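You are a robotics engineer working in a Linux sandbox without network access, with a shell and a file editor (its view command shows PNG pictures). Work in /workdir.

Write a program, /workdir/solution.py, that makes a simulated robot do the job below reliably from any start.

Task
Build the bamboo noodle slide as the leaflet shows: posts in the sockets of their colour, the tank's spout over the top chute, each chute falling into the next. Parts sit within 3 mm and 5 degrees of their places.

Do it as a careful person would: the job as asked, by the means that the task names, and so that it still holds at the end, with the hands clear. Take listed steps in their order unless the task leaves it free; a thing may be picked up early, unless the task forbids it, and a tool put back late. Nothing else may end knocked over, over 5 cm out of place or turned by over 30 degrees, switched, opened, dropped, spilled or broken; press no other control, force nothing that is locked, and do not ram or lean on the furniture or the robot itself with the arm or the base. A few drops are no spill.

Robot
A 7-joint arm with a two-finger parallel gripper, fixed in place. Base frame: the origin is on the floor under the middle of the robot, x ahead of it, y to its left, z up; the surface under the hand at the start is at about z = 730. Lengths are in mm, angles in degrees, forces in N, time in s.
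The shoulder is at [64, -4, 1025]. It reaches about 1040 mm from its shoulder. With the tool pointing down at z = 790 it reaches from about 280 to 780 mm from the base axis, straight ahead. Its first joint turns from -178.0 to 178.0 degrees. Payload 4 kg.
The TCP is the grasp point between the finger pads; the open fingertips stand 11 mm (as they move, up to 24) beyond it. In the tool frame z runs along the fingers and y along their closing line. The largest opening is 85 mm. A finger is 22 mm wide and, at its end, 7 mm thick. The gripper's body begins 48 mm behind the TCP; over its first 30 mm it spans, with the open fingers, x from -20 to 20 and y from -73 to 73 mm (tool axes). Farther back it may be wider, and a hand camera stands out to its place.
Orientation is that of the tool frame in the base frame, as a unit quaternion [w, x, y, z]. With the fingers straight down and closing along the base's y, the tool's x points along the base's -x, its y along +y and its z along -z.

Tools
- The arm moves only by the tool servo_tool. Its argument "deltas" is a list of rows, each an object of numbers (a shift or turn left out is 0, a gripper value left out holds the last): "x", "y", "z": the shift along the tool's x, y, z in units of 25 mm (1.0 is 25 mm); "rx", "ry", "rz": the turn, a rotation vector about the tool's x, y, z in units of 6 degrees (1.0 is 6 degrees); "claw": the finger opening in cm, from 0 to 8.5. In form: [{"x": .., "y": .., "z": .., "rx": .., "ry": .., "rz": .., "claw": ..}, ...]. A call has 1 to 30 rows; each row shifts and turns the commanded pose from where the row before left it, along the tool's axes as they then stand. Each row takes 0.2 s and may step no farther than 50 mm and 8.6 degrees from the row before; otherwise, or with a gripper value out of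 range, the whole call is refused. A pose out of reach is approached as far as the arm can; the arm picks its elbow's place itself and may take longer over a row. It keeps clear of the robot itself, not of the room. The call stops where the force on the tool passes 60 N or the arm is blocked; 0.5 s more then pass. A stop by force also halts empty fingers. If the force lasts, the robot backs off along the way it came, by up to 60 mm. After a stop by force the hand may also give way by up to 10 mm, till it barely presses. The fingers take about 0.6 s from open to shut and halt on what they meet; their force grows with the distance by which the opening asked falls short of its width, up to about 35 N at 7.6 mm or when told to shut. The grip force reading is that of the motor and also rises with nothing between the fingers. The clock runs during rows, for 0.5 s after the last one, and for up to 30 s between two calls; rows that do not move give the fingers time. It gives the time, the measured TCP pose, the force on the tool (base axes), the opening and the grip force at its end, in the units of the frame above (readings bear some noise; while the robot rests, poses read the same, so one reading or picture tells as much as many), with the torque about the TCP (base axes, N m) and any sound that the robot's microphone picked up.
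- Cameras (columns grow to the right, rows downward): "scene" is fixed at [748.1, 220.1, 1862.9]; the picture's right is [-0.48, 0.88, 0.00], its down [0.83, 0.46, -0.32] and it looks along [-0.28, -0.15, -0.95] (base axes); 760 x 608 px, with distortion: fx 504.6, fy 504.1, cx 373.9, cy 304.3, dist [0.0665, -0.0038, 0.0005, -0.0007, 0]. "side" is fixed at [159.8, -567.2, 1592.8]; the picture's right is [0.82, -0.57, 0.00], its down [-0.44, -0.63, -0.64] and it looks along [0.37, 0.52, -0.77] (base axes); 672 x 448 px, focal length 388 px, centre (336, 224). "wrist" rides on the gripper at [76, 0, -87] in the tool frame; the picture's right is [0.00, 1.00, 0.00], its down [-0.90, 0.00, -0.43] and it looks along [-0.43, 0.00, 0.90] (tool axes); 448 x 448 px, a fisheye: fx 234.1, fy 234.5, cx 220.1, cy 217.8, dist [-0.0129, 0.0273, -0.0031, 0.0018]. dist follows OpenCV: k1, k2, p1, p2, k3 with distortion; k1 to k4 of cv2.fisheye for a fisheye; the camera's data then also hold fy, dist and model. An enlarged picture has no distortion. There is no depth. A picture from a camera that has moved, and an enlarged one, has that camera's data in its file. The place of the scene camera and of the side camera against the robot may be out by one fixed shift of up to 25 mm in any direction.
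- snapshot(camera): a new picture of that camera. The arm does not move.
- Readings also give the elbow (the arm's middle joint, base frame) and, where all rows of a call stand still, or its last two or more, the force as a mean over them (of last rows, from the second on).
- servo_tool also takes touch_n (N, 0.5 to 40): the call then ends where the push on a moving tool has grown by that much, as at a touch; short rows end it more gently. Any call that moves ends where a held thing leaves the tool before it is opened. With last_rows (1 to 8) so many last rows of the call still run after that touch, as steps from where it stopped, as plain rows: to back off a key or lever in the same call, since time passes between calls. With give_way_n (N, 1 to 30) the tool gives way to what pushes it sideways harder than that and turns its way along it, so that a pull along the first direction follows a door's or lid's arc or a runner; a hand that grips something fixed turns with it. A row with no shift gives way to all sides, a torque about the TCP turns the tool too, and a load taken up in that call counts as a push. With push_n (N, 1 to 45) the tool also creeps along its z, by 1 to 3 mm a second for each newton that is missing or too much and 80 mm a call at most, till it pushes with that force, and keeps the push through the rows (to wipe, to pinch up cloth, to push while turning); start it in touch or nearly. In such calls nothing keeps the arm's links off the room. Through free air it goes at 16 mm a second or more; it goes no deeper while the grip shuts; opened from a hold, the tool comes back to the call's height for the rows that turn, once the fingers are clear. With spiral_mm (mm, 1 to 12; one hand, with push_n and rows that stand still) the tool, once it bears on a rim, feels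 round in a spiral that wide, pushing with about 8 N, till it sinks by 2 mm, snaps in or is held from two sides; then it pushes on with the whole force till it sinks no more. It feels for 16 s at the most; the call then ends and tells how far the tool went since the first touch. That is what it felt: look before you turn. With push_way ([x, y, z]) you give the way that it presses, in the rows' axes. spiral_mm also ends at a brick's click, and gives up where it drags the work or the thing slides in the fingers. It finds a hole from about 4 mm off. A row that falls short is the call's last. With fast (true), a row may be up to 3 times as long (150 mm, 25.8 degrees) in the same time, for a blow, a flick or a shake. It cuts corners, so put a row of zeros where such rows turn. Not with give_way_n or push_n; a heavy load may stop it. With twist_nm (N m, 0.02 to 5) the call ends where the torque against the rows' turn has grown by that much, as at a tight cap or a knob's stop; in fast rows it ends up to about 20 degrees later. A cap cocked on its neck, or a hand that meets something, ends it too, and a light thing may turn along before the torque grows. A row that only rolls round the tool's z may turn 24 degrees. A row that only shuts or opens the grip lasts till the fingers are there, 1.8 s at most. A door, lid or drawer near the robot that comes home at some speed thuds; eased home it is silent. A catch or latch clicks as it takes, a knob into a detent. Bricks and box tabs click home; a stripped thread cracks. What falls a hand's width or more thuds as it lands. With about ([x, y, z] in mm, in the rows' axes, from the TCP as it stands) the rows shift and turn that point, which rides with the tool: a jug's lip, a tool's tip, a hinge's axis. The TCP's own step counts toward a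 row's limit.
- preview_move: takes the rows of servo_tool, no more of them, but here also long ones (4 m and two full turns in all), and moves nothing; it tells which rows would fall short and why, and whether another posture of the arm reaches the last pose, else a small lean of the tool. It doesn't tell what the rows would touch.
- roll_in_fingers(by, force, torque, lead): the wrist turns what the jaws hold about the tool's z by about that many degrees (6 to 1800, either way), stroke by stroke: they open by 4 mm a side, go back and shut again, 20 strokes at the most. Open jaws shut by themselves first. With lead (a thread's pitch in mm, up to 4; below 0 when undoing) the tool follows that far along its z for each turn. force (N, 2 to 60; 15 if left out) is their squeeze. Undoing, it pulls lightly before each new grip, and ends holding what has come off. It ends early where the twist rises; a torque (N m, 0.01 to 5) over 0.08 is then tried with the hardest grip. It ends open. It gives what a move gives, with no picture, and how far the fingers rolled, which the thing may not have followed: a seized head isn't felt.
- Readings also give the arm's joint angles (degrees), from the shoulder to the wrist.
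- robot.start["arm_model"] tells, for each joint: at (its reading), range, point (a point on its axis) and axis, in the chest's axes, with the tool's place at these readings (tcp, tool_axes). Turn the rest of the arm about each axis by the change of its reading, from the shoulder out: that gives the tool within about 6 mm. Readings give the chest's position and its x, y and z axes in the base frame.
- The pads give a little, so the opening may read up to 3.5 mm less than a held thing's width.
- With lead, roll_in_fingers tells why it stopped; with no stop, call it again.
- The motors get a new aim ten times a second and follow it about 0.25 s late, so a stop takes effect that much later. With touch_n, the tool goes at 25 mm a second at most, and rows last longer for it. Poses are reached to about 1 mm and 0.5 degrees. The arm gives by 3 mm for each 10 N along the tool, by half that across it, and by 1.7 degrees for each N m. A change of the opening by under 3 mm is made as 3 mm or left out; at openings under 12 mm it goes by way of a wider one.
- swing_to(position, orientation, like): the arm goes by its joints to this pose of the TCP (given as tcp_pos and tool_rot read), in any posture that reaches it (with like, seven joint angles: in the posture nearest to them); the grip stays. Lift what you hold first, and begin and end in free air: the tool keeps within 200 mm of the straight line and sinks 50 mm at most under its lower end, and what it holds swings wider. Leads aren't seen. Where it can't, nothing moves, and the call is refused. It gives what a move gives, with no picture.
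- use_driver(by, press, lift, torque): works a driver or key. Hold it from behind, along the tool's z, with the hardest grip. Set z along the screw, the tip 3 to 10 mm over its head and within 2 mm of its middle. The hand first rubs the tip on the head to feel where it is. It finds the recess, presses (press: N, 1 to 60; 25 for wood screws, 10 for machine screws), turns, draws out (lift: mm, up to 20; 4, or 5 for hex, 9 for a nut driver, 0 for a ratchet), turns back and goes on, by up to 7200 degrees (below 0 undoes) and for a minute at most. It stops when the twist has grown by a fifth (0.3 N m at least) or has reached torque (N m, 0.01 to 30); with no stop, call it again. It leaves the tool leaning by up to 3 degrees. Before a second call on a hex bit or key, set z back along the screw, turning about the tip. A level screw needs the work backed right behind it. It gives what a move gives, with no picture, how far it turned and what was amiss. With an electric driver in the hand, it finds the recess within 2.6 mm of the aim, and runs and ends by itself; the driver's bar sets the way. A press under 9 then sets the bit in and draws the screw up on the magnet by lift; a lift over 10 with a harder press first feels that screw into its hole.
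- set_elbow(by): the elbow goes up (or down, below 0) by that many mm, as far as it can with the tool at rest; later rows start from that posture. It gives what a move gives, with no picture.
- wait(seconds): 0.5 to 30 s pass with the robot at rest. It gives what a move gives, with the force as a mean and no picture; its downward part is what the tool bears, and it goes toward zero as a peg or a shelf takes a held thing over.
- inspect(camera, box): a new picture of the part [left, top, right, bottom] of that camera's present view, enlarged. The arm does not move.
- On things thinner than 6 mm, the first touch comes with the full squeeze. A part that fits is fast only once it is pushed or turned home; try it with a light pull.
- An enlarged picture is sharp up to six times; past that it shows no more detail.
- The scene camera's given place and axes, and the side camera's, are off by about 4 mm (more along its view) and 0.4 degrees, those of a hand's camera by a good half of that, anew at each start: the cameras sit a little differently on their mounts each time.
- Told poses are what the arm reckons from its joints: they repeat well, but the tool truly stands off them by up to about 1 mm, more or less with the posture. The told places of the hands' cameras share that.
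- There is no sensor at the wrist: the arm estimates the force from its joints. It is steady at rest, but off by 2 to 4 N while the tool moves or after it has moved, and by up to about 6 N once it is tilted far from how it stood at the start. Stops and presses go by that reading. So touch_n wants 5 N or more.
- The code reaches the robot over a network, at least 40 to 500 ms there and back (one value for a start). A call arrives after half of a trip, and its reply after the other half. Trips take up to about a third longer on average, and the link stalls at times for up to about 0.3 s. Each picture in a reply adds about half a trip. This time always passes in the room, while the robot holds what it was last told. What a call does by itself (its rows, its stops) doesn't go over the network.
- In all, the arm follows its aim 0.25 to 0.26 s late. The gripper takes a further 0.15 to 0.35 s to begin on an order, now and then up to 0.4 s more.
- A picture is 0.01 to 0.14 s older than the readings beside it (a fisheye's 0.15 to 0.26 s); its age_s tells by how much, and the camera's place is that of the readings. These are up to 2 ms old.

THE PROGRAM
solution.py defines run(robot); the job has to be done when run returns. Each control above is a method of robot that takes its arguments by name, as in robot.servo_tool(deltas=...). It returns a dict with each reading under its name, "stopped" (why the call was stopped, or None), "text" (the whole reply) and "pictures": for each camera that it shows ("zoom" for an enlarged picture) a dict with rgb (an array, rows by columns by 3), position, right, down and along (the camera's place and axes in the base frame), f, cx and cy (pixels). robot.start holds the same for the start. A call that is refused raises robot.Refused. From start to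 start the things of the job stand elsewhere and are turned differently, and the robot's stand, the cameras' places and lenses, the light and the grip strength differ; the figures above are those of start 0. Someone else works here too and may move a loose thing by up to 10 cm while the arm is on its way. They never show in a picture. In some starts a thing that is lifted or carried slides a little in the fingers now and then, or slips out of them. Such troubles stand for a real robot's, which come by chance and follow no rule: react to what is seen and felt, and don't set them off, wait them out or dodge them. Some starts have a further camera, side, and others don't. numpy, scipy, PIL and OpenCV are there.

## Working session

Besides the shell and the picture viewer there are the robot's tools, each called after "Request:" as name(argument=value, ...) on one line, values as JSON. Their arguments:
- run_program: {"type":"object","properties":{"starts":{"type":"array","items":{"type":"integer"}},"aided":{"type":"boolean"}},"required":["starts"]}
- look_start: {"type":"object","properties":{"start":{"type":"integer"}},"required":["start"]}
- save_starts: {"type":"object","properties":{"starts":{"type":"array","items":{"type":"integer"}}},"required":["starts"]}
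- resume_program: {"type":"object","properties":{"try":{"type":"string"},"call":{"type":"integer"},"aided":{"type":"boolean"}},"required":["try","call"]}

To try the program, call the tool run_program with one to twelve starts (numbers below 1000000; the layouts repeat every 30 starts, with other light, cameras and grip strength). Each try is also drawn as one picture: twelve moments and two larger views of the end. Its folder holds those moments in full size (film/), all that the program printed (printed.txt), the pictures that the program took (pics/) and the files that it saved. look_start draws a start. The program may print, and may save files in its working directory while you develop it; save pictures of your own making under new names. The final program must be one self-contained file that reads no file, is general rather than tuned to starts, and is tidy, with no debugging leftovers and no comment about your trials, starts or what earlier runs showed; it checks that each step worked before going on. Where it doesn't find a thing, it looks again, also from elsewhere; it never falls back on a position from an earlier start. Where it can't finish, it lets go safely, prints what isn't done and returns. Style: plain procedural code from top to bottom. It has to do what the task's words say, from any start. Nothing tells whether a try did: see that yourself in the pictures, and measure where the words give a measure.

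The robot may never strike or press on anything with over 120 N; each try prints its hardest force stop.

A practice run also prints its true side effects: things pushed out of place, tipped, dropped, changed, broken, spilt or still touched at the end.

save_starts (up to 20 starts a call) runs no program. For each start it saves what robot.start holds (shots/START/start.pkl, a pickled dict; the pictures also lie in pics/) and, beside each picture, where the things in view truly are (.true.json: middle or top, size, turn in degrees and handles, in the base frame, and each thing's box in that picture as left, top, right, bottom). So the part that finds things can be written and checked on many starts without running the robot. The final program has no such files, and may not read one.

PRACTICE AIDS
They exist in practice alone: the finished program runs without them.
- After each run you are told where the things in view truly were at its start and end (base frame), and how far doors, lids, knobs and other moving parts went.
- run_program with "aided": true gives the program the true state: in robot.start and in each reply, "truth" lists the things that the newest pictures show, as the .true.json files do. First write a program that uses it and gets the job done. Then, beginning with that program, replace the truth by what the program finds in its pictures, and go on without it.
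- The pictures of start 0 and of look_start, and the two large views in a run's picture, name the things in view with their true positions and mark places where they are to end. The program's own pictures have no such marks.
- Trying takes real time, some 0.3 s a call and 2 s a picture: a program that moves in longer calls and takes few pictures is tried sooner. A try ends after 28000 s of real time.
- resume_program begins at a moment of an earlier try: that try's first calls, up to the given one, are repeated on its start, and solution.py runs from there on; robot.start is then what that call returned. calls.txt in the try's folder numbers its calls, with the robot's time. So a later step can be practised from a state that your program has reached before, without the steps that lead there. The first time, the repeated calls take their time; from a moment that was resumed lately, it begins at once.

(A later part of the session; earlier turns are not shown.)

```bash
cd /workdir && cat src/f_plan.py
```

```text
# ---------------------------------------------------------------- planning grasps and paths

APPROACH = 60  # the hand comes to a grasp, and leaves it, this far along its fingers
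SPARE = 13  # the fingers open this much wider than the thing
LIFT, NUDGE = 35, 40
ROOM, CEILING = 30, 1290  # the clearance wanted for a swing of the arm, and the most height for it
EASY, HARD, DETOUR, RETRY = 5, 12, 3, 2  # costs of jobs
YAWS = range(-180, 180, 15)
# Pitches of the hand on a thing: for one that stands, to stand up one that lies, and to move or turn that.
LEANS = (0, 12, -12, 24, -24, 36, -36, 48, -48)
STEEP = (45, -45, 60, -60, 75, -75)
FLAT = (90, -90, 105, -105, 120, -120, 135, -135)
# How deep each kind goes into, or over, what takes it.
DEPTH = {"cup": 5, "tub": 5, "sieve": 28, "chute": PEG, "tank": PEG, "lid": 7, "flag": 24, **dict.fromkeys(POSTS, 17.5)}


@lru_cache(None)
def grasps(kind):
    """The ways to hold a kind of thing, best first.

    Each has a cost, a width, the tool's pose on the thing, and a hinge: the frame on the thing with
    y along the closing line and x along the axis round which it may roll between the pads.
    A rough grasp only serves to move the thing about the table.
    """
    options = []

    def add(base, width, spins=(0,), rolls=(0,), pitches=LEANS, on_tool=(0, 0, 0), cost=0.0, axis=-90, rough=False):
        for spin, roll, pitch in product(spins, rolls, pitches):
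            square = base @ turn("z", spin) @ turn("x", roll)
            options.append(SimpleNamespace(
                cost=cost + abs(pitch + 3) / 8 + abs(roll) / 3, width=width, hinge=square @ turn("y", axis), rough=rough,
                pose=square @ turn("y", pitch) @ DOWN @ inv(shift(*on_tool))))

    if kind in POSTS:
        shoulder, shallow = POSTS[kind][0], (0, 0, fingertip(30) - 5.5)
        add(shift(z=max(shoulder - 12, 44)), 30, pitches=LEANS[:7])
        add(shift(z=min(shoulder - 12, shoulder / 2 + 25)), 30, pitches=STEEP, on_tool=shallow, cost=3)
        for height in np.linspace(20, shoulder - 20, 1 + shoulder // 45):
            add(shift(z=height), 30, pitches=FLAT, on_tool=shallow, cost=abs(height - shoulder / 2) / 20, rough=True)
    elif kind == "cup":
        add(shift(z=36), 54)
        add(shift(z=36), 54, pitches=STEEP, on_tool=(0, 0, 5), cost=1)
        add(shift(z=20), 51, pitches=FLAT, on_tool=(0, 0, 12), rough=True)
    elif kind == "tub":
        add(shift(0, 47.5, 42), 5, (0, 180), pitches=LEANS[:5], axis=0)
    elif kind == "sieve":  # only by the flange: a deeper pinch squeezes it out
        add(shift(0, 45.5, 27.3), 10, (0, 180), pitches=(0,), on_tool=(0, 0, fingertip(10)), axis=0)
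    elif kind == "chute":
        for x in 0, -25, 25:
            add(CHUTE_RIM @ shift(x), 46, (0, 180), (0, 10, -10), on_tool=(0, 0, -3), cost=abs(x) / 12, axis=0)
            for roll, pitch in product((25, -25, 35, -35, 45, -45), LEANS[:5]):  # by one wall, on a chord of the pipe
                inner, depth = 19.5 * np.cos(np.radians(roll)), 19.5 * np.sin(np.radians(abs(roll)))
                on_tool = 0, np.sign(roll) * (23.2 + inner) / 2, fingertip(8) - depth + abs(pitch) / 5
                add(CHUTE_RIM @ shift(x), 23.2 - inner, (0, 180), (roll,), (pitch,), on_tool, abs(x) / 12, axis=0, rough=True)
        add(shift(-50, 0, 10), 34, (90, -90), pitches=STEEP[2:] + FLAT, on_tool=(0, 0, fingertip(34) - 5.5), rough=True)
    elif kind == "tank":
        off_spout = [spin + side for spin in (0, 15, -15, 30, -30, 45, -45) for side in (0, 180)]
        add(shift(z=46), 54, off_spout)
        add(shift(z=48), 54, range(0, 360, 15), pitches=STEEP, on_tool=(0, 0, 10), cost=2)
        add(shift(z=20), 54, off_spout, pitches=FLAT, on_tool=(0, 0, 12), rough=True)
    elif kind == "lid":
        for pitch in LEANS[:7]:
            add(shift(z=14.5 + abs(pitch) / 4), 17.5, pitches=(pitch,), on_tool=(0, 0, fingertip(17.5) - abs(pitch) / 12))
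    elif kind == "flag":  # by a corner of the pads, between the socket and the cloth, square to the table when it lies
        fine = [(45, -pitch) for pitch in (35, 40, 45, 50, 55, 60, 75, 90)]
        rough = [*product((45,), (45, 60, 75, 90)), *product((25,), FLAT[2:]), (178.6, 90), (178.6, -90)]
        for spin, (height, pitch) in product((82, -82), fine + rough):
            side = np.sign(pitch)
            corner = 11 * side * np.sign(90.5 - abs(pitch)), 0, fingertip(12)
            add(shift(z=height), 12, (spin + 90 + 90 * side,), pitches=(pitch,), rough=(height, pitch) in rough,
                on_tool=apply(turn("y", -pitch - 180), np.array([4.5 * side, 0, 0])) + corner,
                cost=abs(height - 45) / 10 - abs(pitch) / 8)
    elif kind == "flag tip":
        for spin, pitch in product(range(0, 360, 15), (0, 6, -6, 12, -12)):
            over_cloth = 20 < spin % 180 < 160
            add(shift(z=155.3 + abs(pitch) / 5 if over_cloth else 149), 12, (spin,), pitches=(pitch,),
                on_tool=(0, 0, fingertip(12)), cost=2 * over_cloth)
    aloft = shift(z=2 * TABLE)
    points = apply(aloft, model(kind.split()[0]).cloud)
    options = [option for option in options if box_distance(points, aloft @ option.pose, hand_boxes(option.width + SPARE)) > 1.5]
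    return sorted(options, key=lambda option: option.cost)


def obstacles(cell, without=None):
    return np.vstack([apply(part.pose, model(part.kind).cloud) for part in cell.things if part is not without])


def box_distance(points, pose, boxes):
    """How near the points and the table come to boxes that ride on the pose; 40 mm at the most."""
    local = apply(inv(pose), points)
    local = local[((local > boxes[:, 0].min(0) - 40) & (local < boxes[:, 1].max(0) + 40)).all(1), None]
    outside = np.maximum(boxes[:, 0] - local, local - boxes[:, 1])
    distances = norm(outside.clip(0), axis=2) + outside.max(2).clip(None, 0)
    return min(distances.min(initial=40), pose[2, 3] + (boxes * pose[2, :3]).min(1).sum(1).min() - TABLE + 4)


def clearance(points, tool, gap, sweep=0):
    """How near the points come to the hand, swept back along its fingers, and to the forearm."""
    boxes = hand_boxes(gap)
    boxes[:, 0, 2] -= sweep
    j1, j2 = joints_at(tool)[:2]
    elbow = (shift(*SHOULDER) @ turn("z", j1) @ turn("y", j2) @ shift(z=UPPER_ARM))[:3, 3]
    wrist = tool[:3, 3] - HAND * tool[:3, 2]
    high = points[points[:, 2] > min(wrist[2], elbow[2]) - 100] - wrist
    off_forearm = high - (high @ unit(elbow - wrist)).clip(0, FOREARM)[:, None] * unit(elbow - wrist)
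    return min(box_distance(points, tool, boxes), norm(off_forearm, axis=1).min(initial=100) - 55)


def best_stand(points, part_pose, grasp, yaws, rise):
    """The best tool pose for a grasp on a thing that may be taken as turned by any of the yaws, with its cost."""
    options = []
    for yaw, cost in yaws.items():
        tool = part_pose @ turn("z", yaw) @ grasp.pose
        room = tool[2, 2] < 0.1 and min(map(joint_room, (tool, shift(z=rise) @ tool, tool @ shift(z=-APPROACH))))
        if room > 0:
            options.append((cost + max(0, 12 - room) / 3 + abs(joints_at(tool)[5]) / 150, yaw, tool))
    best = np.inf, None
    for cost, _, tool in sorted(options, key=lambda option: option[:2]):
        if cost < best[0]:
            gap = grasp.width + SPARE
            clear = min(clearance(points, tool, gap, APPROACH), clearance(points, shift(z=rise) @ tool, grasp.width))
            if clear > 1.5 and cost + max(0, 30 / clear - 2) < best[0]:
                best = cost + max(0, 30 / clear - 2), tool
    return best


def yaws_for(kind, pose):
    """The turns about its own axis with which a part may be handled, and what each costs."""
    if kind == "flag" and pose[2, 2] > 0.9:  # it can be turned once it stands in its socket
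        return {yaw: abs(yaw) / 90 for yaw in YAWS}
    return dict.fromkeys(YAWS if kind in ROUND else (0,), 0)


def covered(points, kind, pose):
    """Whether something is in the way of lifting a part from this pose."""
    return any(model(kind).tree.query(apply(inv(shift(z=DEPTH[kind] + rise) @ pose), points), distance_upper_bound=2)[0].min() < 2
               for rise in (10, 25, 40))


def takes(cell, part, rough):
    """Each grasp, with the cost and the tool's pose for taking the part where it is. What was tried there costs more."""
    points = obstacles(cell, part)
    tried = [inv(part.pose) @ tool for tool in cell.tried if norm(tool[:3, 3] - middle(part)) < model(part.kind).radius + 20]
    for grasp in [] if covered(points, part.kind, part.pose) else grasps(part.kind):
        if rough or not grasp.rough:
            yaws = {yaw: sum(RETRY * (max(apart(tool, turn("z", yaw) @ grasp.pose)) < 20) for tool in tried)
                    for yaw in (YAWS if part.kind in ROUND else (0,))}
            yield grasp, *best_stand(points, part.pose, grasp, yaws, LIFT)


def plan(cell, part, goal, options=None):
    """The best grasp that serves both to take the part and to set it at the goal; its cost is endless if there is none."""
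    points, rise = obstacles(cell, part), DEPTH[part.kind] + LIFT
    best = SimpleNamespace(cost=np.inf)
    for grasp, cost, take in [] if covered(points, part.kind, goal) else options or takes(cell, part, False):
        if grasp.cost >= best.cost:
            break
        if grasp.cost + cost < best.cost:
            cost += grasp.cost + best_stand(points, goal, grasp, yaws_for(part.kind, goal), rise)[0]
            if cost < best.cost:
                best = SimpleNamespace(cost=cost, part=part, grasp=grasp, take=take, goal=goal)
    return best


def free_places(cell, part, rest):
    """Poses in which the part could lie on the table among the others, those near and easy to reach first."""
    shape, others = model(part.kind), cKDTree(obstacles(cell, part)[:, :2])
    lying = resting(part.kind, shift(*-apply(rest, shape.middle)) @ rest)
    yaws = (0,) if part.kind in ROUND and abs(rest[2, 2]) > 0.9 else range(0, 360, 30)
    places = []
    for x, y, yaw in product(range(300, 750, 60), range(-540, 650, 60), yaws):
        pose = shift(x, y) @ turn("z", yaw) @ lying
        outline_xy = apply(pose, shape.cloud[::10])[:, :2]
        room, inside = others.query(outline_xy)[0].min(), -beyond_table(cell, outline_xy)
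        if room > 15 and inside > 0:
            way = norm(middle(part)[:2] - [x, y])
            places.append((abs(np.hypot(x - SHOULDER[0], y) - 520) + way / 4 - min(room, 130) - 3 * min(room, inside, 45), pose))
    return [pose for _, pose in sorted(places, key=lambda place: place[0])]


def plan_aside(cell, part, goal=None, may_lie=True):
    """The best job that moves the part to a free place, from which the goal, if any, is to be had.

    A fallen part is stood up, or else laid on its side where it can be stood up next.
    """
    start, best = part.pose, SimpleNamespace(cost=np.inf)
    options = [option for option in takes(cell, part, True) if option[1] < np.inf]
    standing = max(rests(part.kind, False), key=lambda rest: rest[2, :3] @ start[2, :3])
    sides = [rest for rest in rests(part.kind, True) if abs(rest[2, 2]) < 0.5 < 1 - start[2, 2] and part.kind != "flag"]
    for rest in [standing] + sorted(sides, key=lambda rest: -rest[2, :3] @ start[2, :3]) * may_lie:
        if not options or best.cost < np.inf:
            break
        least = min(grasp.cost + cost for grasp, cost, _ in options)
        for count, pose in enumerate(free_places(cell, part, rest)[:120 if rest is standing and may_lie else 24]):
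            job = plan(cell, part, pose, options)
            if job.cost < best.cost and goal is not None:
                part.pose = pose
                job.cost += (plan(cell, part, goal) if rest is standing else plan_aside(cell, part, goal, False)).cost
                part.pose = start
            best = min(best, job, key=lambda option: option.cost)
            if best.cost < least + EASY + count * (0.25 if rest is standing and may_lie else 4):
                break
    return best


def plan_step(cell, kind, goal):
    """The next job toward a goal: straight there if that is easy, else by way of the table or past a neighbour."""
    loose = loose_parts(cell)
    parts = [part for part in loose if part.kind == kind]
    if not parts:
        raise RuntimeError(f"no {kind} is to be seen")
    best = min((plan(cell, part, goal) for part in parts), key=lambda job: job.cost)
    for part, other in product(parts, loose):
        if best.cost > HARD and other is not part and norm(middle(other) - middle(part)) < 200:
            cell.things = [each for each in cell.things if each is not other]
            later = plan(cell, part, goal).cost + DETOUR
            cell.things.append(other)
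            if later < best.cost:
                job = plan_aside(cell, other)
                job.cost += later
                best = min(best, job, key=lambda option: option.cost)
    for part in parts:
        if best.cost > HARD + DETOUR:
            job = plan_aside(cell, part, goal)
            job.cost += DETOUR
            best = min(best, job, key=lambda option: option.cost)
    return best


def plan_nudge(cell, part):
    """The start and the end of the push with shut fingers that leaves a hemmed-in part the most room, if any does."""
    points, own = obstacles(cell, part), apply(part.pose, model(part.kind).cloud)
    floor, top = own[:, 2].min(), own[:, 2].max()
    around = cKDTree(points[points[:, 2] > floor + 3])
    best = around.query(own[::5])[0].min() + 8, None
    for aside, heading, height in product((0, 0.4, -0.4), range(0, 360, 30), (4, BOARD_TOP + 3)):
        ahead = shift(*middle(part)[:2], floor + height) @ turn("z", heading) @ shift(y=aside * model(part.kind).radius)
        rooms = [around.query(own[::5] + ahead[:3, 0] * length)[0].min() for length in np.linspace(10, NUDGE, 4)]
        for spin in range(0, 360, 90) if rooms[-1] > best[0] and min(rooms) > 3 and floor + height < top - 5 else ():
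            line = [ahead @ shift(x, 0, fingertip(0)) @ turn("z", spin) @ DOWN for x in range(-150, 60, 3)]
            touch = next((k for k, tool in enumerate(line) if clearance(own, tool, 0, APPROACH) < 3), 0)
            poses = line[touch - 1:touch + 1 + NUDGE // 3]
            if touch and all(joint_room(tool) > 3 and clearance(points, tool, 0, APPROACH) > 2 for tool in poses):
                best = rooms[-1] + 5, (poses[0], poses[-1])
                break
    return best[1]


def plan_twist(cell, flag, degrees):
    """A grasp on the standing flag's tip with which it can be turned by as much of the angle as possible."""
    points = obstacles(cell, flag)
    for stroke in sorted({np.clip(degrees, -most, most) for most in (90, 70, 50, 30)}, key=abs, reverse=True):
        for grasp in grasps("flag tip"):
            poses = [flag.pose @ turn("z", share * stroke) @ grasp.pose for share in np.linspace(0, 1, 7)]
            if (min(map(joint_room, poses)) > 8 and abs(joints_at(poses[0])[5] - joints_at(poses[-1])[5]) < 150
                    and all(clearance(points, pose, grasp.width + SPARE, APPROACH) > 6 for pose in poses)):
                return grasp, stroke
    raise RuntimeError("the flag can't be turned")


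def room_at(cell, points, tool):
    """The clearance of the hand and its load at a pose; below zero where the arm can't get there."""
    room = clearance(points, tool, cell.gap) if joint_room(tool) > -3 else -50
    if not cell.held:
        return room
    shape = model(cell.held.kind)
    to_load = box_distance(points, tool @ cell.grip, np.array([[shape.low, shape.high]]))
    if to_load < 15:
        to_load = max(to_load, shape.tree.query(apply(inv(tool @ cell.grip), points), distance_upper_bound=20)[0].min() - 5)
    return min(room, to_load)


def leg_clearance(cell, points, leg):
    least = np.inf
    for tool in [leg(0)] + steps(leg, 25):
        least = min(least, room_at(cell, points, tool))
        if least < -5:
            break
    return least


def raised(tool, height):
    """The pose as near to a height as the arm can lift it, drawn toward the shoulder as far as reach demands."""
    inward = unit(np.r_[SHOULDER[:2] - (tool[:2, 3] - HAND * tool[:2, 2]), 0])
    poses = (shift(*inward * pull) @ shift(z=rise) @ tool
             for rise in np.linspace(height - tool[2, 3], 0, 8) for pull in range(0, 200, 10))
    return next((pose for pose in poses if joint_room(pose) > 0 and abs(joints_at(pose) - joints_at(tool)).max() < 180), tool)


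def way_up(cell, points, tool, height):
    """Poses from the tool's pose up to a height, with a step aside first where that is clearer, and whether they are clear."""
    wanted, best = min(12, room_at(cell, points, tool) - 1), (-np.inf, None)
    for x, y in [(0, 0)] + [(30 * np.cos(a), 30 * np.sin(a)) for a in np.radians(np.arange(0, 360, 45))]:
        poses = [tool, shift(x, y) @ tool, raised(shift(x, y) @ tool, height)]
        clear = min(leg_clearance(cell, points, straight(a, b)) for a, b in zip(poses, poses[1:]))
        best = max(best, (clear, poses), key=lambda option: option[0])
        if clear >= wanted:
            break
    return best[1], best[0] >= min(wanted, 2)


def free_height(cell, points, tool):
    """The least height to which the tool has to rise to have room all round."""
    heights = np.arange(tool[2, 3], CEILING, 15)
    return next((height for height in heights if room_at(cell, points, raised(tool, height)) >= ROOM), tool[2, 3])


def route(cell, goal):
    """The lowest clear way to a pose: the poses up, the poses to swing through, and the poses down.

    A load is kept low, in case it slips. The empty hand goes over all loose things, in case one has been moved.
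    """
    points, ends, best = obstacles(cell, cell.held), (cell.aim, goal), (0,)
    tops = [apply(part.pose, model(part.kind).cloud)[:, 2].max() for part in loose_parts(cell)]
    floors = [max(free_height(cell, points, pose), 0 if cell.held else max(tops, default=0) + 60) for pose in ends]
    for height, outward in product(np.arange(min(floors), CEILING, 30), (0, -80, 80, -160, 160) if cell.held else (0,)):
        heights = np.maximum(floors, height)
        first, last = map(raised, ends, heights)
        halfway = by_joints(first, last)(0.5)
        detour = shift(*unit(halfway[:2, 3]) * outward) @ halfway
        across = [first, detour, last] if outward and beyond_table(cell, detour[None, :2, 3]) < -40 else [first, last]
        clear = min(leg_clearance(cell, points, by_joints(a, b)) for a, b in zip(across, across[1:]))
        if clear > best[0]:
            (up, clear_up), (down, clear_down) = (way_up(cell, points, *end) for end in zip(ends, heights))
            if clear_up and clear_down:
                best = clear, up, across[1:], down[-2::-1]
        if best[0] >= ROOM:
            break
    if best[0] == 0:
        raise RuntimeError("there is no clear way for the arm")
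    return best[1:]
```

```bash
cd /workdir && cat src/g_look.py src/h_task.py
```

```text
# ---------------------------------------------------------------- going and looking

SURVEY = [(azimuth, 430) for azimuth in (-60, -32, -2, 30, 62)] + [(azimuth, 690) for azimuth in (48, 25, 3, -19, -41)]
SURVEY_HEIGHT = 520
THERE = 0.18  # the least score of a thing that hasn't moved
SLID = 6  # a shift in the fingers, in mm or degrees, that calls for a new plan


def check_grip(cell):
    if cell.held and cell.gap < cell.grasp.width / 2:
        part, cell.held = cell.held, None
        cell.things = [other for other in cell.things if other is not part]
        raise RuntimeError(f"the {part.kind} has slipped out")


def check_arrival(cell, arrived):
    if not arrived:
        pause(cell, 1)
        check_grip(cell)
        raise RuntimeError("the hand met something")


def go(cell, pose, step=40):
    """Move straight through free air."""
    if max(apart(cell.aim, pose)) > 0.2:
        check_arrival(cell, move(cell, pose, step))


def cross(cell, pose):
    """Go by the joints, in pieces short enough for the arm to swing."""
    leg, pieces = by_joints(cell.aim, pose), 1 + int(abs(joints_at(pose) - joints_at(cell.aim))[:3].max() / 55)
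    for share in np.arange(1, pieces + 1) / pieces:
        try:
            check_arrival(cell, swing(cell, leg(share)))
        except cell.robot.Refused:
            check_arrival(cell, follow(cell, steps(by_joints(cell.aim, leg(share)), 40)))


def look(cell, points=None):
    """A view of the hand camera, enlarged about the points or else as wide as it goes."""
    pause(cell)
    check_grip(cell)
    if cell.held:
        cell.held.pose = cell.tool @ cell.grip
    lens, centre, half = cell.robot.start["pictures"]["wrist"], np.full(2, 224), 160
    if points is not None:
        local = apply(inv(cell.tool @ CAMERA), points)
        pixels = unit(local[:, :2]) * np.arctan2(norm(local[:, :2], axis=1), local[:, 2])[:, None] * lens["f"]
        pixels = np.clip(pixels + [lens["cx"], lens["cy"]], [60, 45], [388, 330])
        half = np.clip(np.ptp(pixels, axis=0).max() / 2 + 15, 45, 140)
        centre = np.clip((pixels.min(0) + pixels.max(0)) / 2, np.array([50, 35]) + half, 398 - half)
    box = np.r_[centre - half, centre + half].round().astype(int).tolist()
    return as_view(cell.robot.inspect(camera="wrist", box=box)["pictures"]["zoom"], cell.tool, cell.gap)


def points_of(part):
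    return apply(part.pose, model(part.kind).cloud[::3])


def on_table(part):
    return points_of(part)[:, 2].min() < TABLE + 3


def refit(cell, part, views, doubt=6.0):
    """Fit a thing that rests on the table or on other things."""
    spins = 1e-4 if part.kind in ROUND and abs(part.pose[2, 2]) > 0.9 else 1
    starts = [part.pose]
    if on_table(part):
        if part.kind in ("cup", "tank") and abs(part.pose[2, 2]) > 0.9:  # its outline is much the same upside down
            starts.append(resting(part.kind, part.pose @ turn("x", 180)))
            return fit_from(cell, part, views, [(pose, ON_TABLE * [1, 1, 1, 1, 1, spins]) for pose in starts])
        return fit(cell, part, views, ON_TABLE * [1, 1, 1, 1, 1, spins], doubt=doubt)
    if part.kind == "flag":  # it has play in its socket
        starts += [part.pose @ turn("z", way) @ turn("y", 3) @ turn("z", spin - way)
                   for way in range(0, 360, 60) for spin in (0, 12, -12)]
    return fit_from(cell, part, views, [(pose, (3, 3, 1, 2, 2, 3 * spins)) for pose in starts])


def sight_held(cell):
    """Look at the part in the fingers, where it may have slid along the pads, swung or rolled.

    Gives the view, and the larger of the distance and the angle by which the part has shifted.
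    """
    part, hinge = cell.held, cell.grasp.hinge
    points = apply(cell.tool @ cell.grip, model(part.kind).cloud)
    view = look(cell, np.vstack([points, points - [0, 0, 15]]))
    square = cell.tool @ inv(cell.grasp.pose) @ hinge
    slip = inv(square) @ part.pose @ hinge
    pitch, _, roll = Rotation.from_matrix(slip[:3, :3]).as_euler("YZX", degrees=True)
    down = unit(-square[2, :3] * [1, 0, 1])

    def slid(drop, aside, swung):
        place = slip[:3, 3] * [1, 0, 1] + drop * down + aside * np.cross(down, [0, 1, 0])
        return square @ shift(*place) @ turn("y", pitch + swung) @ turn("x", roll) @ inv(hinge)

    starts = [(slid(*way), (4, 0.6, 4, 5, 4, 0.2)) for way in product((0, 12, 24, 36), (0, -12, 12), (0, -15, 15, -30, 30))]
    fit_from(cell, part, [view], [(slid(0, 0, 0), (1.2, 0.6, 1.2, 1.5, 1.2, 0.2))] + starts, hinge)
    if part.score < THERE:
        part.pose = slid(0, 0, 0)
    cell.grip = inv(cell.tool) @ part.pose
    return view, max(apart(slid(0, 0, 0) @ hinge, part.pose @ hinge))


def unseen(part):
    return part.score < THERE and part.edges > 30


def check_around(cell, view, place):
    """Make sure that the loose parts near a place are where they were."""
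    for part in loose_parts(cell):
        if part is not cell.held and norm((points_of(part) - place)[:, :2], axis=1).min() < 180:
            before = part.pose
            refit(cell, part, [view])
            part.pose = before
            if unseen(part):
                raise RuntimeError(f"the {part.kind} isn't where it was")


def travel(cell, goal, check=True):
    """Go to a pose, up, across and down unless it is near, with a look at what stands there before going down.

    Tells whether it got there: it stays up if its load has shifted in the fingers.
    """
    distance, degrees = apart(cell.aim, goal)
    down = [goal]
    if distance > 130 or degrees > 25 or leg_clearance(cell, obstacles(cell, cell.held), straight(cell.aim, goal)) < 5:
        up, across, down = route(cell, goal)
        for pose in up:
            go(cell, pose)
        for pose in across:
            cross(cell, pose)
        if check:
            if cell.held and sight_held(cell)[1] > SLID:
                return False
            check_around(cell, look(cell), goal[:3, 3])
    for pose in down:
        go(cell, pose)
    return True


def calibrate(cell):
    """Find how the camera sits on its mount, from views of the board with the hand turned round."""
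    centre, views = middle(cell.board), []
    azimuth = angle(centre[1], centre[0] - SHOULDER[0])
    for height, rolls in (280, (-120, 0, 120)), (110, (120, 0, -120)):
        for roll in rolls:
            pose = shift(*centre[:2], TABLE + BOARD_TOP + height) @ turn("z", azimuth + 180 + roll) @ DOWN
            leg = by_joints(cell.aim, pose)
            if leg_clearance(cell, obstacles(cell), leg) > 25 and apart(cell.aim, pose)[0] < 250:
                cross(cell, pose)
            elif joint_room(pose) > 0 and clearance(obstacles(cell), pose, cell.gap) > 25:
                travel(cell, pose, False)
            else:
                continue
            views.append(look(cell, apply(cell.board.pose, model("board").cloud)))
    for doubt in 8, 3:
        fit(cell, cell.board, views, doubt=doubt, mount_spread=np.array([3, 3, 3, 0.4, 0.4, 0.4]))


def rise(cell, height):
    for pose in way_up(cell, obstacles(cell), cell.aim, height)[0] if cell.things else [raised(cell.aim, height)]:
        go(cell, pose)


def survey_views(cell, spots):
    """Views straight down on the table from high above everything."""
    poses = [looking_down(*spot, SURVEY_HEIGHT) for spot in spots]
    rise(cell, max(poses[0][2, 3], cell.aim[2, 3]))
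    set_gap(cell, 85)
    views = []
    for pose in poses:
        cross(cell, pose)
        views.append(look(cell, apply(pose @ CAMERA, np.array([[-250, -250, 520], [250, 250, 520]]))))
    return views


def misfit(part, seat):
    """How far a part is from its seat, as a share of what is allowed. Heights are seen less well than places."""
    offset, centre = inv(seat) @ part.pose, model(part.kind).middle * [0, 0, 1]
    tilt = angle(norm(offset[:2, 2]), offset[2, 2]) if part.kind in ROUND else apart(seat, part.pose)[1]
    most = 1.8 if part.kind == "tub" else 4.5  # a tub with one side on its ring leans but little
    return max(norm((apply(offset, centre) - centre) / [3, 3, 4]), tilt / most)


def check_built(cell, views):
    """Count parts that are seen to be off their seats, and all that rests on them, as loose again."""
    for number, step in enumerate(STEPS):
        part, seat = placed(cell, number), cell.board.pose @ step.pose
        if not part:
            continue
        part.pose = seat
        if part.kind in ROUND and any(number in STEPS[other.step].on for other in cell.things if other.step):
            continue  # what it carries tells more about it
        yaws, spin = ((0,), 1e-3) if part.kind in ROUND else ((0, *range(-170, 180, 20)), 10)
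        fit_from(cell, part, views, [(seat @ turn("z", yaw), (3, 3, 1, 2, 2, spin)) for yaw in yaws])
        if part.edges < 80 or part.score > THERE and misfit(part, seat) < 1.5:
            part.pose = seat
            if all(placed(cell, below) for below in step.on):
                continue
        elif part.score < THERE:
            cell.things = [other for other in cell.things if other is not part]
        part.step = None


def find_board(cell, views):
    """Make sure of the board's place; what is built goes with it."""
    if cell.board and refit(cell, cell.board, views) > FOUND:
        return True
    known, cell.things = [part for part in cell.things if part is not cell.board], []
    lost, first = search(cell, ["board"], views, 1), not cell.board
    cell.board = cell.board if lost else cell.things[0]
    cell.things = known + [cell.board] * bool(cell.board)
    if first and not lost:
        calibrate(cell)
    return not lost


def survey(cell):
    """Look the whole table over: keep what is still where it was, and search for the rest."""
    views, found = [], False
    for spots in SURVEY, [(azimuth + 11, radius + 50) for azimuth, radius in SURVEY]:
        views += survey_views(cell, spots)
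        found = find_board(cell, views)
        if found:
            cell.things = [part for part in cell.things if part is cell.board or part.step is not None or refit(cell, part, views) > FOUND]
            check_built(cell, views)
            missing = ["board", "leaflet"] + [step.kind for step in STEPS]
            for part in cell.things:
                missing.remove(part.kind)
            missing = search(cell, missing, views, fallen=cell.table is not None)
            missing = search(cell, missing, views, 15, True)
            for level in 8, BOARD_TOP + 5, BOARD_TOP + 25:
                missing = search(cell, [kind for kind in missing if kind in DEPTH], views, 8, True, level)
            if not missing:
                break
    if not found:
        raise RuntimeError("the board isn't to be seen")
    if cell.table is None:  # the table reaches at least as far as the things on it
        cell.table = ConvexHull(obstacles(cell)[:, :2]).equations


# ---------------------------------------------------------------- taking and placing

def close_in(cell, part, grasp):
    """Go to the part, look at it again, go down over it and shut the fingers."""
    set_gap(cell, grasp.width + SPARE)
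    travel(cell, part.pose @ grasp.pose @ shift(z=-APPROACH))
    before = part.pose
    if refit(cell, part, [look(cell, points_of(part))], doubt=8) < 0.3 or apart(before, part.pose)[0] > 8:
        raise RuntimeError(f"the {part.kind} isn't where it was")
    tool = part.pose @ grasp.pose
    go(cell, tool @ shift(z=-30), 15)
    pause(cell)
    if not move(cell, tool, 5, touch_n=8) and apart(cell.tool, tool)[0] > 2:
        go(cell, tool @ shift(z=-APPROACH), 15)
        raise RuntimeError(f"the hand met something at the {part.kind}")
    if part.kind == "sieve":  # a hard first touch may flick it away
        set_gap(cell, grasp.width - 3)
    set_gap(cell, 0)
    cell.held, cell.grasp, cell.grip = part, grasp, inv(cell.tool) @ part.pose
    if abs(cell.gap - grasp.width) > 4:
        release(cell, part.pose)
        raise RuntimeError(f"the grip on the {part.kind} is wrong")


def release(cell, pose):
    """Open the fingers and draw them back from the part, which is left at the pose."""
    cell.held.pose, cell.held = pose, None
    set_gap(cell, max(cell.gap, cell.grasp.width) + SPARE)
    go(cell, cell.aim @ shift(z=-APPROACH), 15)


def lower(cell, goal, depth):
    """Bring the held part down to the goal by touch. Gives how far above it the part stops."""
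    tool = goal @ inv(cell.grip)
    go(cell, shift(z=cell.aim[2, 3] - tool[2, 3]) @ tool, 15)
    for height, step in (depth + 18, 5), (-3.5, 3), (-14, 3):
        free = move(cell, shift(z=height) @ tool, step, touch_n=12)
        if not free or height < 0 and cell.tool[2, 3] - tool[2, 3] > height + 1.5:
            break
        pause(cell)
    if depth and 2.5 < cell.tool[2, 3] - tool[2, 3] < depth + 6:  # it has met a rim, so feel round for the way in
        note(cell, cell.robot.servo_tool(deltas=[{}] * 3, push_n=14, spiral_mm=4, push_way=(-cell.tool[2, :3]).tolist()))
    pause(cell)
    check_grip(cell)
    return cell.tool[2, 3] - tool[2, 3]


def take(cell, job):
    """Lift the job's part. If it slides as it is lifted off the table, it is put back."""
    part = job.part
    part.pose = job.take @ inv(job.grasp.pose)
    cell.tried.append(job.take)
    close_in(cell, part, job.grasp)
    start, lying = part.pose, on_table(part)
    go(cell, shift(z=LIFT + (0 if lying else DEPTH[part.kind])) @ cell.aim, 12)
    if (sight_held(cell)[1] > 2 * SLID or unseen(part)) and lying:
        lower(cell, start, 0)
        release(cell, start)
        raise RuntimeError(f"the {part.kind} has slid in the fingers")


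def sight_seat(cell, step, views):
    """The pose that a step's part is to have, by the board and by the parts that are to carry it."""
    level, seat = cell.board.pose, cell.board.pose @ step.pose
    fit(cell, cell.board, views, np.array([3, 3, 0.5, 0.05, 0.05, 0.3]), shift(*seat[:3, 3]))
    board, cell.board.pose = cell.board.pose, level
    if cell.board.edges < 60:
        board = level
    elif cell.board.score < THERE:
        raise RuntimeError("the board isn't where it was")
    offsets = []
    for number in step.on:
        support, top = placed(cell, number), np.array([0, 0, model(STEPS[number].kind).high[2]])
        support.pose = board @ STEPS[number].pose
        expected = apply(support.pose, top)
        fit(cell, support, views, np.array([3, 3, 0.5, 0.3, 0.3, 0.001 if support.kind in ROUND else 2]), shift(*expected))
        if support.edges > 40:
            if support.score < THERE:
                raise RuntimeError(f"the {support.kind} isn't in its place")
            offsets.append(apply(support.pose, top) - expected)
    return shift(*np.mean(offsets or [np.zeros(3)], 0)) @ board @ step.pose


def vantage(cell, tool):
    """A clear pose beside this one, from which the camera sees past the held part."""
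    points, side = obstacles(cell, cell.held), unit(tool[:3, 1] * [1, 1, 0])
    ahead = np.cross(side, [0, 0, -1])
    poses = [shift(*side * aside + ahead * back) @ tool for back in (-45, 0) for aside in (60, -60, 35, -35, 0)]
    enough = min(15, room_at(cell, points, tool) - 3)
    return max(poses, key=lambda pose: min(leg_clearance(cell, points, straight(pose, tool)), enough) + min(joint_room(pose), 3))


def stand_for(cell, goal):
    """The cost and the tool's pose with which the part, as it is held now, can be set at the goal."""
    kind, grasp = cell.held.kind, SimpleNamespace(pose=inv(cell.grip), width=cell.grasp.width)
    return best_stand(obstacles(cell, cell.held), goal, grasp, yaws_for(kind, goal), DEPTH[kind] + LIFT)


def put(cell, goal, step=None):
    """Set the held part down at the goal: the seat of a step, or a place on the table. Gives where it should be then."""
    part = cell.held
    depth = DEPTH[part.kind] if step else 0
    for _ in range(4):
        tool = stand_for(cell, goal)[1]
        if tool is None:
            raise RuntimeError(f"the {part.kind} is held too awry")
        seat = tool @ cell.grip
        if not travel(cell, vantage(cell, shift(z=depth + LIFT) @ tool) if step else shift(z=APPROACH) @ tool):
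            continue
        view, shifted = sight_held(cell)
        if shifted > SLID:
            continue
        if step and unseen(part):
            raise RuntimeError(f"the {part.kind} isn't where it was in the fingers")
        if step:
            views = [view, look(cell, apply(goal, model(part.kind).cloud * [1.3, 1.3, 0]))]
            seat = sight_seat(cell, step, views) @ inv(goal) @ seat
        if -8 < lower(cell, seat, depth) < max(4, depth / 2) or not step:
            release(cell, cell.tool @ cell.grip if step else seat)
            return seat
        go(cell, shift(z=depth + LIFT) @ seat @ inv(cell.grip), 10)
    raise RuntimeError(f"the {part.kind} doesn't go in")


def put_aside(cell):
    """Set the held part down at a free place."""
    pause(cell)
    check_grip(cell)
    part, upward = cell.held, (cell.tool @ cell.grip)[2, :3]
    for most, rest in product((HARD, np.inf), sorted(rests(part.kind, True), key=lambda rest: -rest[2, :3] @ upward)):
        for pose in free_places(cell, part, rest):
            if stand_for(cell, pose)[0] < most:
                put(cell, pose)
                return
    raise RuntimeError(f"there is no place for the {part.kind}")


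def check_seen(cell, part):
    if refit(cell, part, [look(cell, points_of(part))]) < THERE:
        raise RuntimeError(f"the {part.kind} isn't where it was put")


def nudge(cell, kind):
    """Push a part that can't be taken where it lies a little way into the open."""
    for part in loose_parts(cell):
        poses = part.kind == kind and plan_nudge(cell, part)
        if poses:
            set_gap(cell, 0)
            travel(cell, poses[0] @ shift(z=-APPROACH))
            if move(cell, poses[0], 5, touch_n=8):
                move(cell, poses[1], 3, touch_n=8)
            go(cell, cell.aim @ shift(z=-APPROACH), 15)
            return


def trim_flag(cell, flag, goal):
    """Turn the flag in its socket by its tip, stroke by stroke, till it stands upright and points the right way.

    Its foot is pushed toward the cloth's side of the socket, where the wall keeps it from leaning over.
    """
    propped = shift(-2, 0, 160) @ turn("y", -3.5) @ shift(z=-160)
    proppings = 0
    for _ in range(9):
        offset = inv(flag.pose) @ goal
        degrees = angle(offset[1, 0], offset[0, 0])
        proppings += abs(degrees) < 2.5
        if abs(degrees) < 2.5 and (misfit(flag, goal) < 0.8 or proppings > 3):
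            return
        grasp, stroke = plan_twist(cell, flag, degrees)
        close_in(cell, flag, grasp)
        turned = goal @ turn("z", stroke - degrees)
        for pose in turned, turned @ propped:
            leg = straight(cell.aim @ cell.grip, pose)
            follow(cell, steps(lambda share: leg(share) @ inv(cell.grip), 10))
        release(cell, turned)
        check_seen(cell, flag)
    raise RuntimeError("the flag doesn't stay turned")


def do_step(cell, number):
    """Do the next job toward a step, and mark its part once that is seen to sit right."""
    step = STEPS[number]
    goal = cell.board.pose @ step.pose
    near = [part for part in loose_parts(cell) if part.kind == step.kind and apart(part.pose, goal)[0] < 5]
    if near and step.kind == "flag":
        trim_flag(cell, near[0], goal)
        near[0].step = number
    elif near and misfit(near[0], goal) < 0.8:
        near[0].step = number
    else:
        job = plan_step(cell, step.kind, goal)
        if job.cost == np.inf:
            nudge(cell, step.kind)
            raise RuntimeError(f"the {step.kind} can't be taken to its place from where it was")
        take(cell, job)
        seat = put(cell, job.goal, step if job.goal is goal else None)
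        check_seen(cell, job.part)
        if job.goal is goal and step.kind != "flag":
            if misfit(job.part, seat) > 1:
                raise RuntimeError(f"the {step.kind} doesn't sit right")
            job.part.step = number


def give_up(cell):
    """Set down what is held, wherever the hand is if need be, and draw the hand clear."""
    try:
        if cell.held:
            move(cell, shift(z=TABLE - cell.aim[2, 3]) @ cell.aim, 5, touch_n=8)
            release(cell, cell.tool @ cell.grip)
        rise(cell, max(cell.aim[2, 3], TABLE + 400))
    except (RuntimeError, cell.robot.Refused) as trouble:
        print(f"The hand isn't clear: {trouble}.")
    print("Not done:", ", ".join(f"{STEPS[number].kind} (step {number + 1})" for number in open_steps(cell)) or "the last check")


def run(robot):
    cell = SimpleNamespace(robot=robot, things=[], tried=[], board=None, table=None, mount=np.eye(4), held=None, grip=None)
    note(cell, robot.start)
    cell.aim = cell.tool
    build(cell, True)


def build(cell, unsure):
    troubles = []
    for _ in range(80):
        try:
            if cell.held:
                put_aside(cell)
            if unsure or not open_steps(cell):
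                survey(cell)
            if not open_steps(cell):
                print("The noodle slide is built.")
                return
            unsure = False
            do_step(cell, open_steps(cell)[0])
        except (RuntimeError, cell.robot.Refused) as trouble:
            print(f"Looking again, since {trouble}.")
            unsure = True
            troubles.append((len(open_steps(cell)), str(trouble)))
            if len(troubles) == 20 or troubles.count(troubles[-1]) == 4:
                break
    give_up(cell)
```

```bash
cd /workdir && cat src/dev_hooks.py src/dev_exp.py && cat sub.py && ls runs | tail -20
```

```text
# ---- development hooks
import time, pickle, sys, traceback
np.set_printoptions(precision=2, suppress=True, linewidth=200)
DEV = SimpleNamespace(quiet=0, looks=[], truth=None, calls=0, clock=0, t0=time.time(), cell=None)
_KIND={'noodle slide board':'board','short bamboo post':'red','medium bamboo post':'yellow','long bamboo post':'blue','tank bamboo post':'white','bamboo chute':'chute','bamboo water tank':'tank','tank lid':'lid','catch tub':'tub','bamboo sieve':'sieve','dipping cup':'cup'}
_print=print
def log(*a):
    with open('log.txt','a') as f: _print(f'[{DEV.calls} {DEV.clock:.0f}s]', *a, file=f)
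def print(*a,**k): log('PRINT',*a); _print(f'[{DEV.calls}]',*a,**k)
def _state(cell):
    return dict(things=[(p.kind,p.pose,p.step) for p in cell.things], mount=cell.mount, tool=cell.tool, gap=cell.gap,
                held=next((i for i,p in enumerate(cell.things) if p is cell.held),None), grip=getattr(cell,'grip',None),
                extra={k:v for k,v in vars(cell).items() if k in ('grasp','table')}, calls=DEV.calls)
class _Robot:
    def __init__(s, r): s.r=r; s.start=r.start; s.Refused=r.Refused
    def __getattr__(s, n):
        f=getattr(s.r,n)
        def call(**k):
            DEV.calls+=1
            try: r=f(**k)
            except s.Refused as e:
                log('REFUSED',n,e); raise
            DEV.clock=r.get('clock',DEV.clock) or DEV.clock
            if r.get('truth'): DEV.truth=r['truth']
            if r.get('stopped'): log('  stop',n,r['stopped'][:48],r.get('force'),r.get('tcp_pos'))
            t=r.get('text','')
            with open('trace.txt','a') as o: _print(DEV.calls,n,r.get('tcp_pos'),r.get('force'),r.get('finger_gap'),r.get('grip_force'),r.get('joint angles'),k.get('box',''),file=o)
            if 'spiral_mm' in k: log('  SPIRAL',' | '.join(t.splitlines()[:2])[:330],r.get('force'),r.get('tcp_pos'))
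            for l in t.splitlines():
                if 'sound' in l.lower() or 'heard' in l.lower(): log('  SOUND',l)
            return r
        return call
def _wrap(name, before=None, after=None, quiet=False):
    f=globals()[name]
    def g(*a, **k):
        x=before(*a, **k) if before else None
        DEV.quiet+=quiet
        try: r=f(*a, **k)
        finally: DEV.quiet-=quiet
        if after: after(r, x, *a, **k)
        return r
    globals()[name]=g
def _after_fit(r, before, cell, part, views, *a, **k):
    if DEV.quiet: return
    c=shift(*apply(before,model(part.kind).middle))
    d=to_vector(inv(c)@part.pose@inv(before)@c)
    log(f'   fit {part.kind} {r:.2f} n{part.edges} d',d,'at',part.pose[:3,3])
def _after_look(r, x, cell, *a, **k):
    DEV.looks.append(_state(cell)); pickle.dump(DEV.looks,open('looks.pkl','wb'))
def _before_step(cell, number):
    log('==== STEP',number,STEPS[number].kind, f'real {time.time()-DEV.t0:.0f}')
    pickle.dump(_state(cell),open(f'state_{DEV.calls}.pkl','wb'))
def _after_survey(r,x,cell,*a,**k):
    log('mount',to_vector(cell.mount))
    for p in cell.things: log('  ',p.kind,p.step,round(p.score,2),p.pose[:3,3],round(angle(p.pose[1,0],p.pose[0,0])),round(p.pose[2,2],2))
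def _before_take(cell,job):
    log('take',job.part.kind,job.part.pose[:3,3],'cost',round(job.cost,1),'tilt',round(np.degrees(np.arccos(np.clip(-job.take[2,2],-1,1)))),'joints',joints_at(job.take).round(0),'goal',job.goal[:3,3],'w',round(job.grasp.width,1))
_wrap('fit', lambda cell,part,*a,**k: part.pose, _after_fit)
def _after_from(r, x, cell, part, views, starts, *a):
    if DEV.quiet: return
    starts=[starts[0][0]]; c=shift(*apply(starts[0],model(part.kind).middle))
    log(f'   fits {part.kind} {r:.2f} n{part.edges} d',to_vector(inv(c)@part.pose@inv(starts[0])@c),'at',part.pose[:3,3])
_wrap('fit_from', after=_after_from, quiet=True)
_wrap('sight_held', after=lambda r,x,cell: log('  slip',round(r[1],1),round(cell.held.score,2),to_vector(inv(cell.grasp.hinge)@cell.grasp.pose@cell.grip@cell.grasp.hinge)[:5],cell.gap))
_wrap('search', after=lambda r,x,*a,**k: log('search missing',r), quiet=True)
_wrap('look', after=_after_look)
_wrap('do_step', _before_step)
_wrap('survey', after=_after_survey)
_wrap('take', _before_take)
_wrap('close_in', after=lambda r,x,cell,part,grasp: log('  gripped',cell.gap,'off',to_vector(inv(part.pose@grasp.pose)@cell.tool),'j3',cell.elbow_turn))
_wrap('lower', after=lambda r,x,cell,goal,*a: log('  lowered',round(r,2),'off',to_vector(inv(goal@inv(cell.grip))@cell.tool),'force',cell.force,'j3',cell.elbow_turn))
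_wrap('misfit', after=lambda r,x,part,seat: log('  misfit',round(r,2),to_vector(inv(seat)@part.pose)))
_wrap('plan_step', lambda *a: time.time(), lambda r,t,*a: log('planned in',round(time.time()-t,1)))
_wrap('plan_twist', after=lambda r,x,cell,flag,d: log('twist',round(d,1),r[1],'tilt',round(np.degrees(np.arccos(np.clip(-r[0].pose[2,2],-1,1))))))
_wrap('plan_nudge', after=lambda r,x,cell,part: log('NUDGE',part.kind,r and (r[0][:3,3],r[1][:3,3])))
_wrap('put_aside', lambda *a: log('PUT ASIDE'))
_run=run
def run(robot):
    try: _run(_Robot(robot))
    except Exception: traceback.print_exc(file=sys.stdout)
    log('END', f'real {time.time()-DEV.t0:.0f}')

def build(cell, unsure, _build=build):
    rng = np.random.default_rng(int(abs(cell.robot.start['tcp_pos'][0]) * 10) + SEED)
    skip, todo = set(), {n for n in range(len(STEPS)) if rng.random() < CHANCE.get(STEPS[n].kind, 0.4)}
    _open, _take = open_steps, take
    globals()['open_steps'] = lambda cell: [n for n in _open(cell) if n not in skip]
    def dropping(cell, job):
        _take(cell, job)
        n = open_steps(cell)[0]
        if n in todo and job.part.kind == STEPS[n].kind:
            todo.remove(n)
            h = rng.uniform(0, 150)
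            up = way_up(cell, obstacles(cell, cell.held), cell.aim, cell.aim[2, 3] + h)[0]
            for pose in up: go(cell, pose)
            log('DROP', job.part.kind, round(h + LIFT), cell.tool[:3, 3]); print('DROP', job.part.kind)
            note(cell, cell.robot.servo_tool(deltas=[{'claw': cell.gap / 10 + 0.4, 'rx': rng.uniform(-.5, .5), 'ry': rng.uniform(-.5, .5), 'z': -0.5}, {'z': -0.8}, {'z': -0.8}, {}, {}]))
            pause(cell, 1); set_gap(cell, 0); pause(cell, 1)
    globals()['take'] = dropping
    _give = give_up
    def giving(cell):
        _give(cell)
        n = open_steps(cell)[0]
        skip.add(n)
        for k, s in enumerate(STEPS):
            if skip & set(s.on): skip.add(k)
        log('SKIP', sorted(skip))
        if open_steps(cell): _build(cell, True)
    globals()['give_up'] = giving
    _build(cell, unsure)
SEED, CHANCE = 0, {'flag': 0.7, 'tank': 0.7, 'lid': 0.7, 'chute': 0.45, 'cup': 0.5, 'tub': 0.5, 'sieve': 0.5, 'red': 0.3, 'yellow': 0.3, 'blue': 0.3}
def sub(f,*pairs):
    s=open('/workdir/src/'+f).read()
    for a,b in pairs:
        assert s.count(a)==1,(f,a,s.count(a)); s=s.replace(a,b)
    open('/workdir/src/'+f,'w').write(s)
020_start14
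020_start15
020_start16
020_start17
020_start18
020_start19
020_start4
020_start5
021_start1
021_start13
021_start14
021_start17
021_start3
021_start38
021_start45
021_start46
021_start48
021_start49
021_start5
021_start7
```

```bash
cd /workdir && cat mock.py
```

```text
"""Kinematic stand-in for the robot, with a flat-shaded renderer: for catching logic errors offline."""
import sys, os, re, time, glob
import off
from off import np, cv2, SimpleNamespace, Rotation, shift, turn, apply, inv, norm, from_vector, to_vector, model, truth, thing, TABLE
class Refused(Exception): pass
class Mock:
    Refused=Refused
    def __init__(s, things, events=None):
        s.things=things; s.tool=shift(380,321,1019)@off.DOWN; s.gap=85; s.held=None; s.clock=0; s.n=0; s.events=events; s.rng=np.random.default_rng(0); s.minclear=99
        s.start=s.reply(); s.start['pictures']={'wrist':dict(f=234.1,cx=220.1,cy=217.8)}
    def reply(s, stopped=None):
        s.n+=1
        if s.events: stopped=s.events(s) or stopped
        x,y,z,w=Rotation.from_matrix(s.tool[:3,:3]).as_quat()
        return dict(tcp_pos=s.tool[:3,3].round(3).tolist(),tool_rot=[w,x,y,z],finger_gap=s.gap,force=[0,0,0],stopped=stopped,text='',clock=s.clock,**{'joint angles':np.insert(off.joints_at(s.tool),2,0).round(1).tolist()})
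    def to(s,pose):
        s.tool=pose
        if s.held: s.held.pose=pose@s.grip
        pts=np.vstack([apply(p.pose,model(p.kind).cloud[::2]) for p in s.things if p is not s.held])
        c=off.clearance(pts,pose,s.gap)
        if c<0: print('MOCK: hand hits',round(c,1),pose[:3,3],s.n)
        if off.joint_room(pose)<-4: print('MOCK: out of range',pose[:3,3],off.joints_at(pose))
    def servo_tool(s,deltas,touch_n=None,**k):
        assert 1<=len(deltas)<=30
        if touch_n and s.held: pass
        for r in deltas:
            v=np.array([r.get(a,0) for a in('x','y','z','rx','ry','rz')])*[25,25,25,6,6,6]
            if norm(v[:3])>50 or (norm(v[3:])>8.6 and norm(v[3:5])>1e-6): raise Refused('row too long')
            s.clock+=0.2
            if v.any(): s.to(s.tool@from_vector(v))
            if touch_n and s.held and v.any():
                p=s.held; B=next(b for b in s.things if b.kind=='board').pose; deep=TABLE-apply(p.pose,model(p.kind).cloud)[:,2].min()
                for st in off.STEPS:
                    if st.kind==p.kind and norm(((B@st.pose)-p.pose)[:2,3])<4: deep=((B@st.pose)-p.pose)[2,3]
                if deep>0: s.to(shift(z=deep)@s.tool); return s.reply('touch')
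            if 'claw' in r:
                want=r['claw']*10
                if want==0:
                    best=None; tip=off.fingertip(s.gap)
                    for p in s.things:
                        q=apply(inv(s.tool)@p.pose,model(p.kind).cloud); q=q[(abs(q[:,0])<13)&(abs(q[:,1])<s.gap/2+1)&(q[:,2]<tip+(4 if p.kind=="sieve" else 1.5))&(q[:,2]>tip-38)]
                        if len(q): best=p,np.ptp(q[:,1])
                    s.held,s.gap=best if best else (None,0)
                    if s.held: s.grip=inv(s.tool)@s.held.pose; s.gap={'tub':5,'sieve':12,'flag':12}.get(s.held.kind,s.gap)
                else:
                    if s.held:
                        p=s.held; low=apply(p.pose,model(p.kind).cloud)[:,2].min()
                        p.pose=shift(z=TABLE-low if low<TABLE+8 else 0)@p.pose
                    s.held,s.gap=None,want
        if deltas[0].keys()-{'claw'}: s.touch=bool(touch_n)
        s.clock+=0.5; return s.reply()
    def wait(s,seconds): s.clock+=seconds; return s.reply()
    def swing_to(s,position,orientation,like):
        w,x,y,z=orientation; P=shift(*position); P[:3,:3]=Rotation.from_quat([x,y,z,w]).as_matrix()
        leg=off.by_joints(s.tool,P)
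        for a in (.25,.5,.75): s.to(leg(a))
        s.to(P); s.clock+=3; return s.reply()
    def inspect(s,camera,box):
        c=(np.array(box,float).reshape(2,2)-[220.1,217.8])/234.1; assert min(box)>=0 and max(box)<=448
        c=np.array([[c[0,0],c[0,1]],[c[1,0],c[1,1]],[c[0,0],c[1,1]],[c[1,0],c[0,1]]]); r=norm(c,axis=1)[:,None]; c=c/r*np.tan(r.clip(0,1.0))
        f=448/np.ptp(c,axis=0).max(); ctr=224-f*(c.min(0)+c.max(0))/2; eye=s.tool@off.CAMERA; S=2
        depth=np.full((448*S,448*S),1e9,np.float32); im=np.zeros((448*S,448*S,3),np.float32)+off.COLOURS['table']
        for sh,P in [(model(p.kind),p.pose) for p in s.things]+[(off.surface(off.finger_faces(s.gap,s.tool)),np.eye(4))]:
            L=inv(eye)@P; Q=apply(L,sh.quads); N=sh.normals@L[:3,:3].T; o=(Q[:,0]*N).sum(1); U=(Q[...,:2]/Q[...,2:].clip(1)*f+ctr)*S-.5
            col=sh.colours*(0.7+0.3*sh.normals@P[2,:3])[:,None]
            for k in np.nonzero((o<0)&(Q[...,2].min(1)>5)&(U.max(1)>0).all(1)&(U.min(1)<448*S).all(1))[0]:
                x0,y0=np.floor(U[k].min(0)).clip(0,448*S-1).astype(int); x1,y1=np.ceil(U[k].max(0)).clip(0,448*S-1).astype(int)+1
                u,v=np.meshgrid(np.arange(x0,x1),np.arange(y0,y1)); m=np.ones(u.shape,bool)
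                for a,b in zip(U[k],np.roll(U[k],-1,0)): m&=(a[0]-u)*(b[1]-v)-(a[1]-v)*(b[0]-u)<1e-6
                d=o[k]/(((u+.5)/S-ctr[0])/f*N[k,0]+((v+.5)/S-ctr[1])/f*N[k,1]+N[k,2]); m&=(d<depth[y0:y1,x0:x1])&(d>0)
                depth[y0:y1,x0:x1][m]=d[m]; im[y0:y1,x0:x1][m]=col[k]
        rgb=(cv2.GaussianBlur(cv2.resize(im.astype(np.float32),(448,448),interpolation=cv2.INTER_AREA),(0,0),.7)+s.rng.normal(0,2,(448,448,3))).clip(0,255).astype(np.uint8)
        s.last=rgb; r=s.reply(); r['pictures']={'zoom':dict(rgb=rgb,position=eye[:3,3],right=eye[:3,0],down=eye[:3,1],along=eye[:3,2],f=f,cx=ctr[0],cy=ctr[1])}
        return r
def world(run):
    import pickle
    st=pickle.load(open(sorted(glob.glob(f'/workdir/runs/{run}/state_*.pkl'),key=lambda f:int(re.findall(r'\d+',f)[-1]))[0],'rb'))
    return [thing(k,P) for k,P,n in st['things']]
def go(m,name='mock'):
    os.makedirs(f'/tmp/{name}',exist_ok=True); os.chdir(f'/tmp/{name}'); os.system('rm -f *')
    G={}; exec(open('/tmp/sol_mock.py').read(),G); G['run'](m)
    B=next(p for p in m.things if p.kind=='board')
    print('end',m.n,round(m.clock),[(s.kind,round(float(min(off.misfit(p,B.pose@s.pose) for p in m.things if p.kind==s.kind)),1)) for s in off.STEPS])
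if __name__=='__main__': go(Mock(world(sys.argv[1])),sys.argv[1])
```

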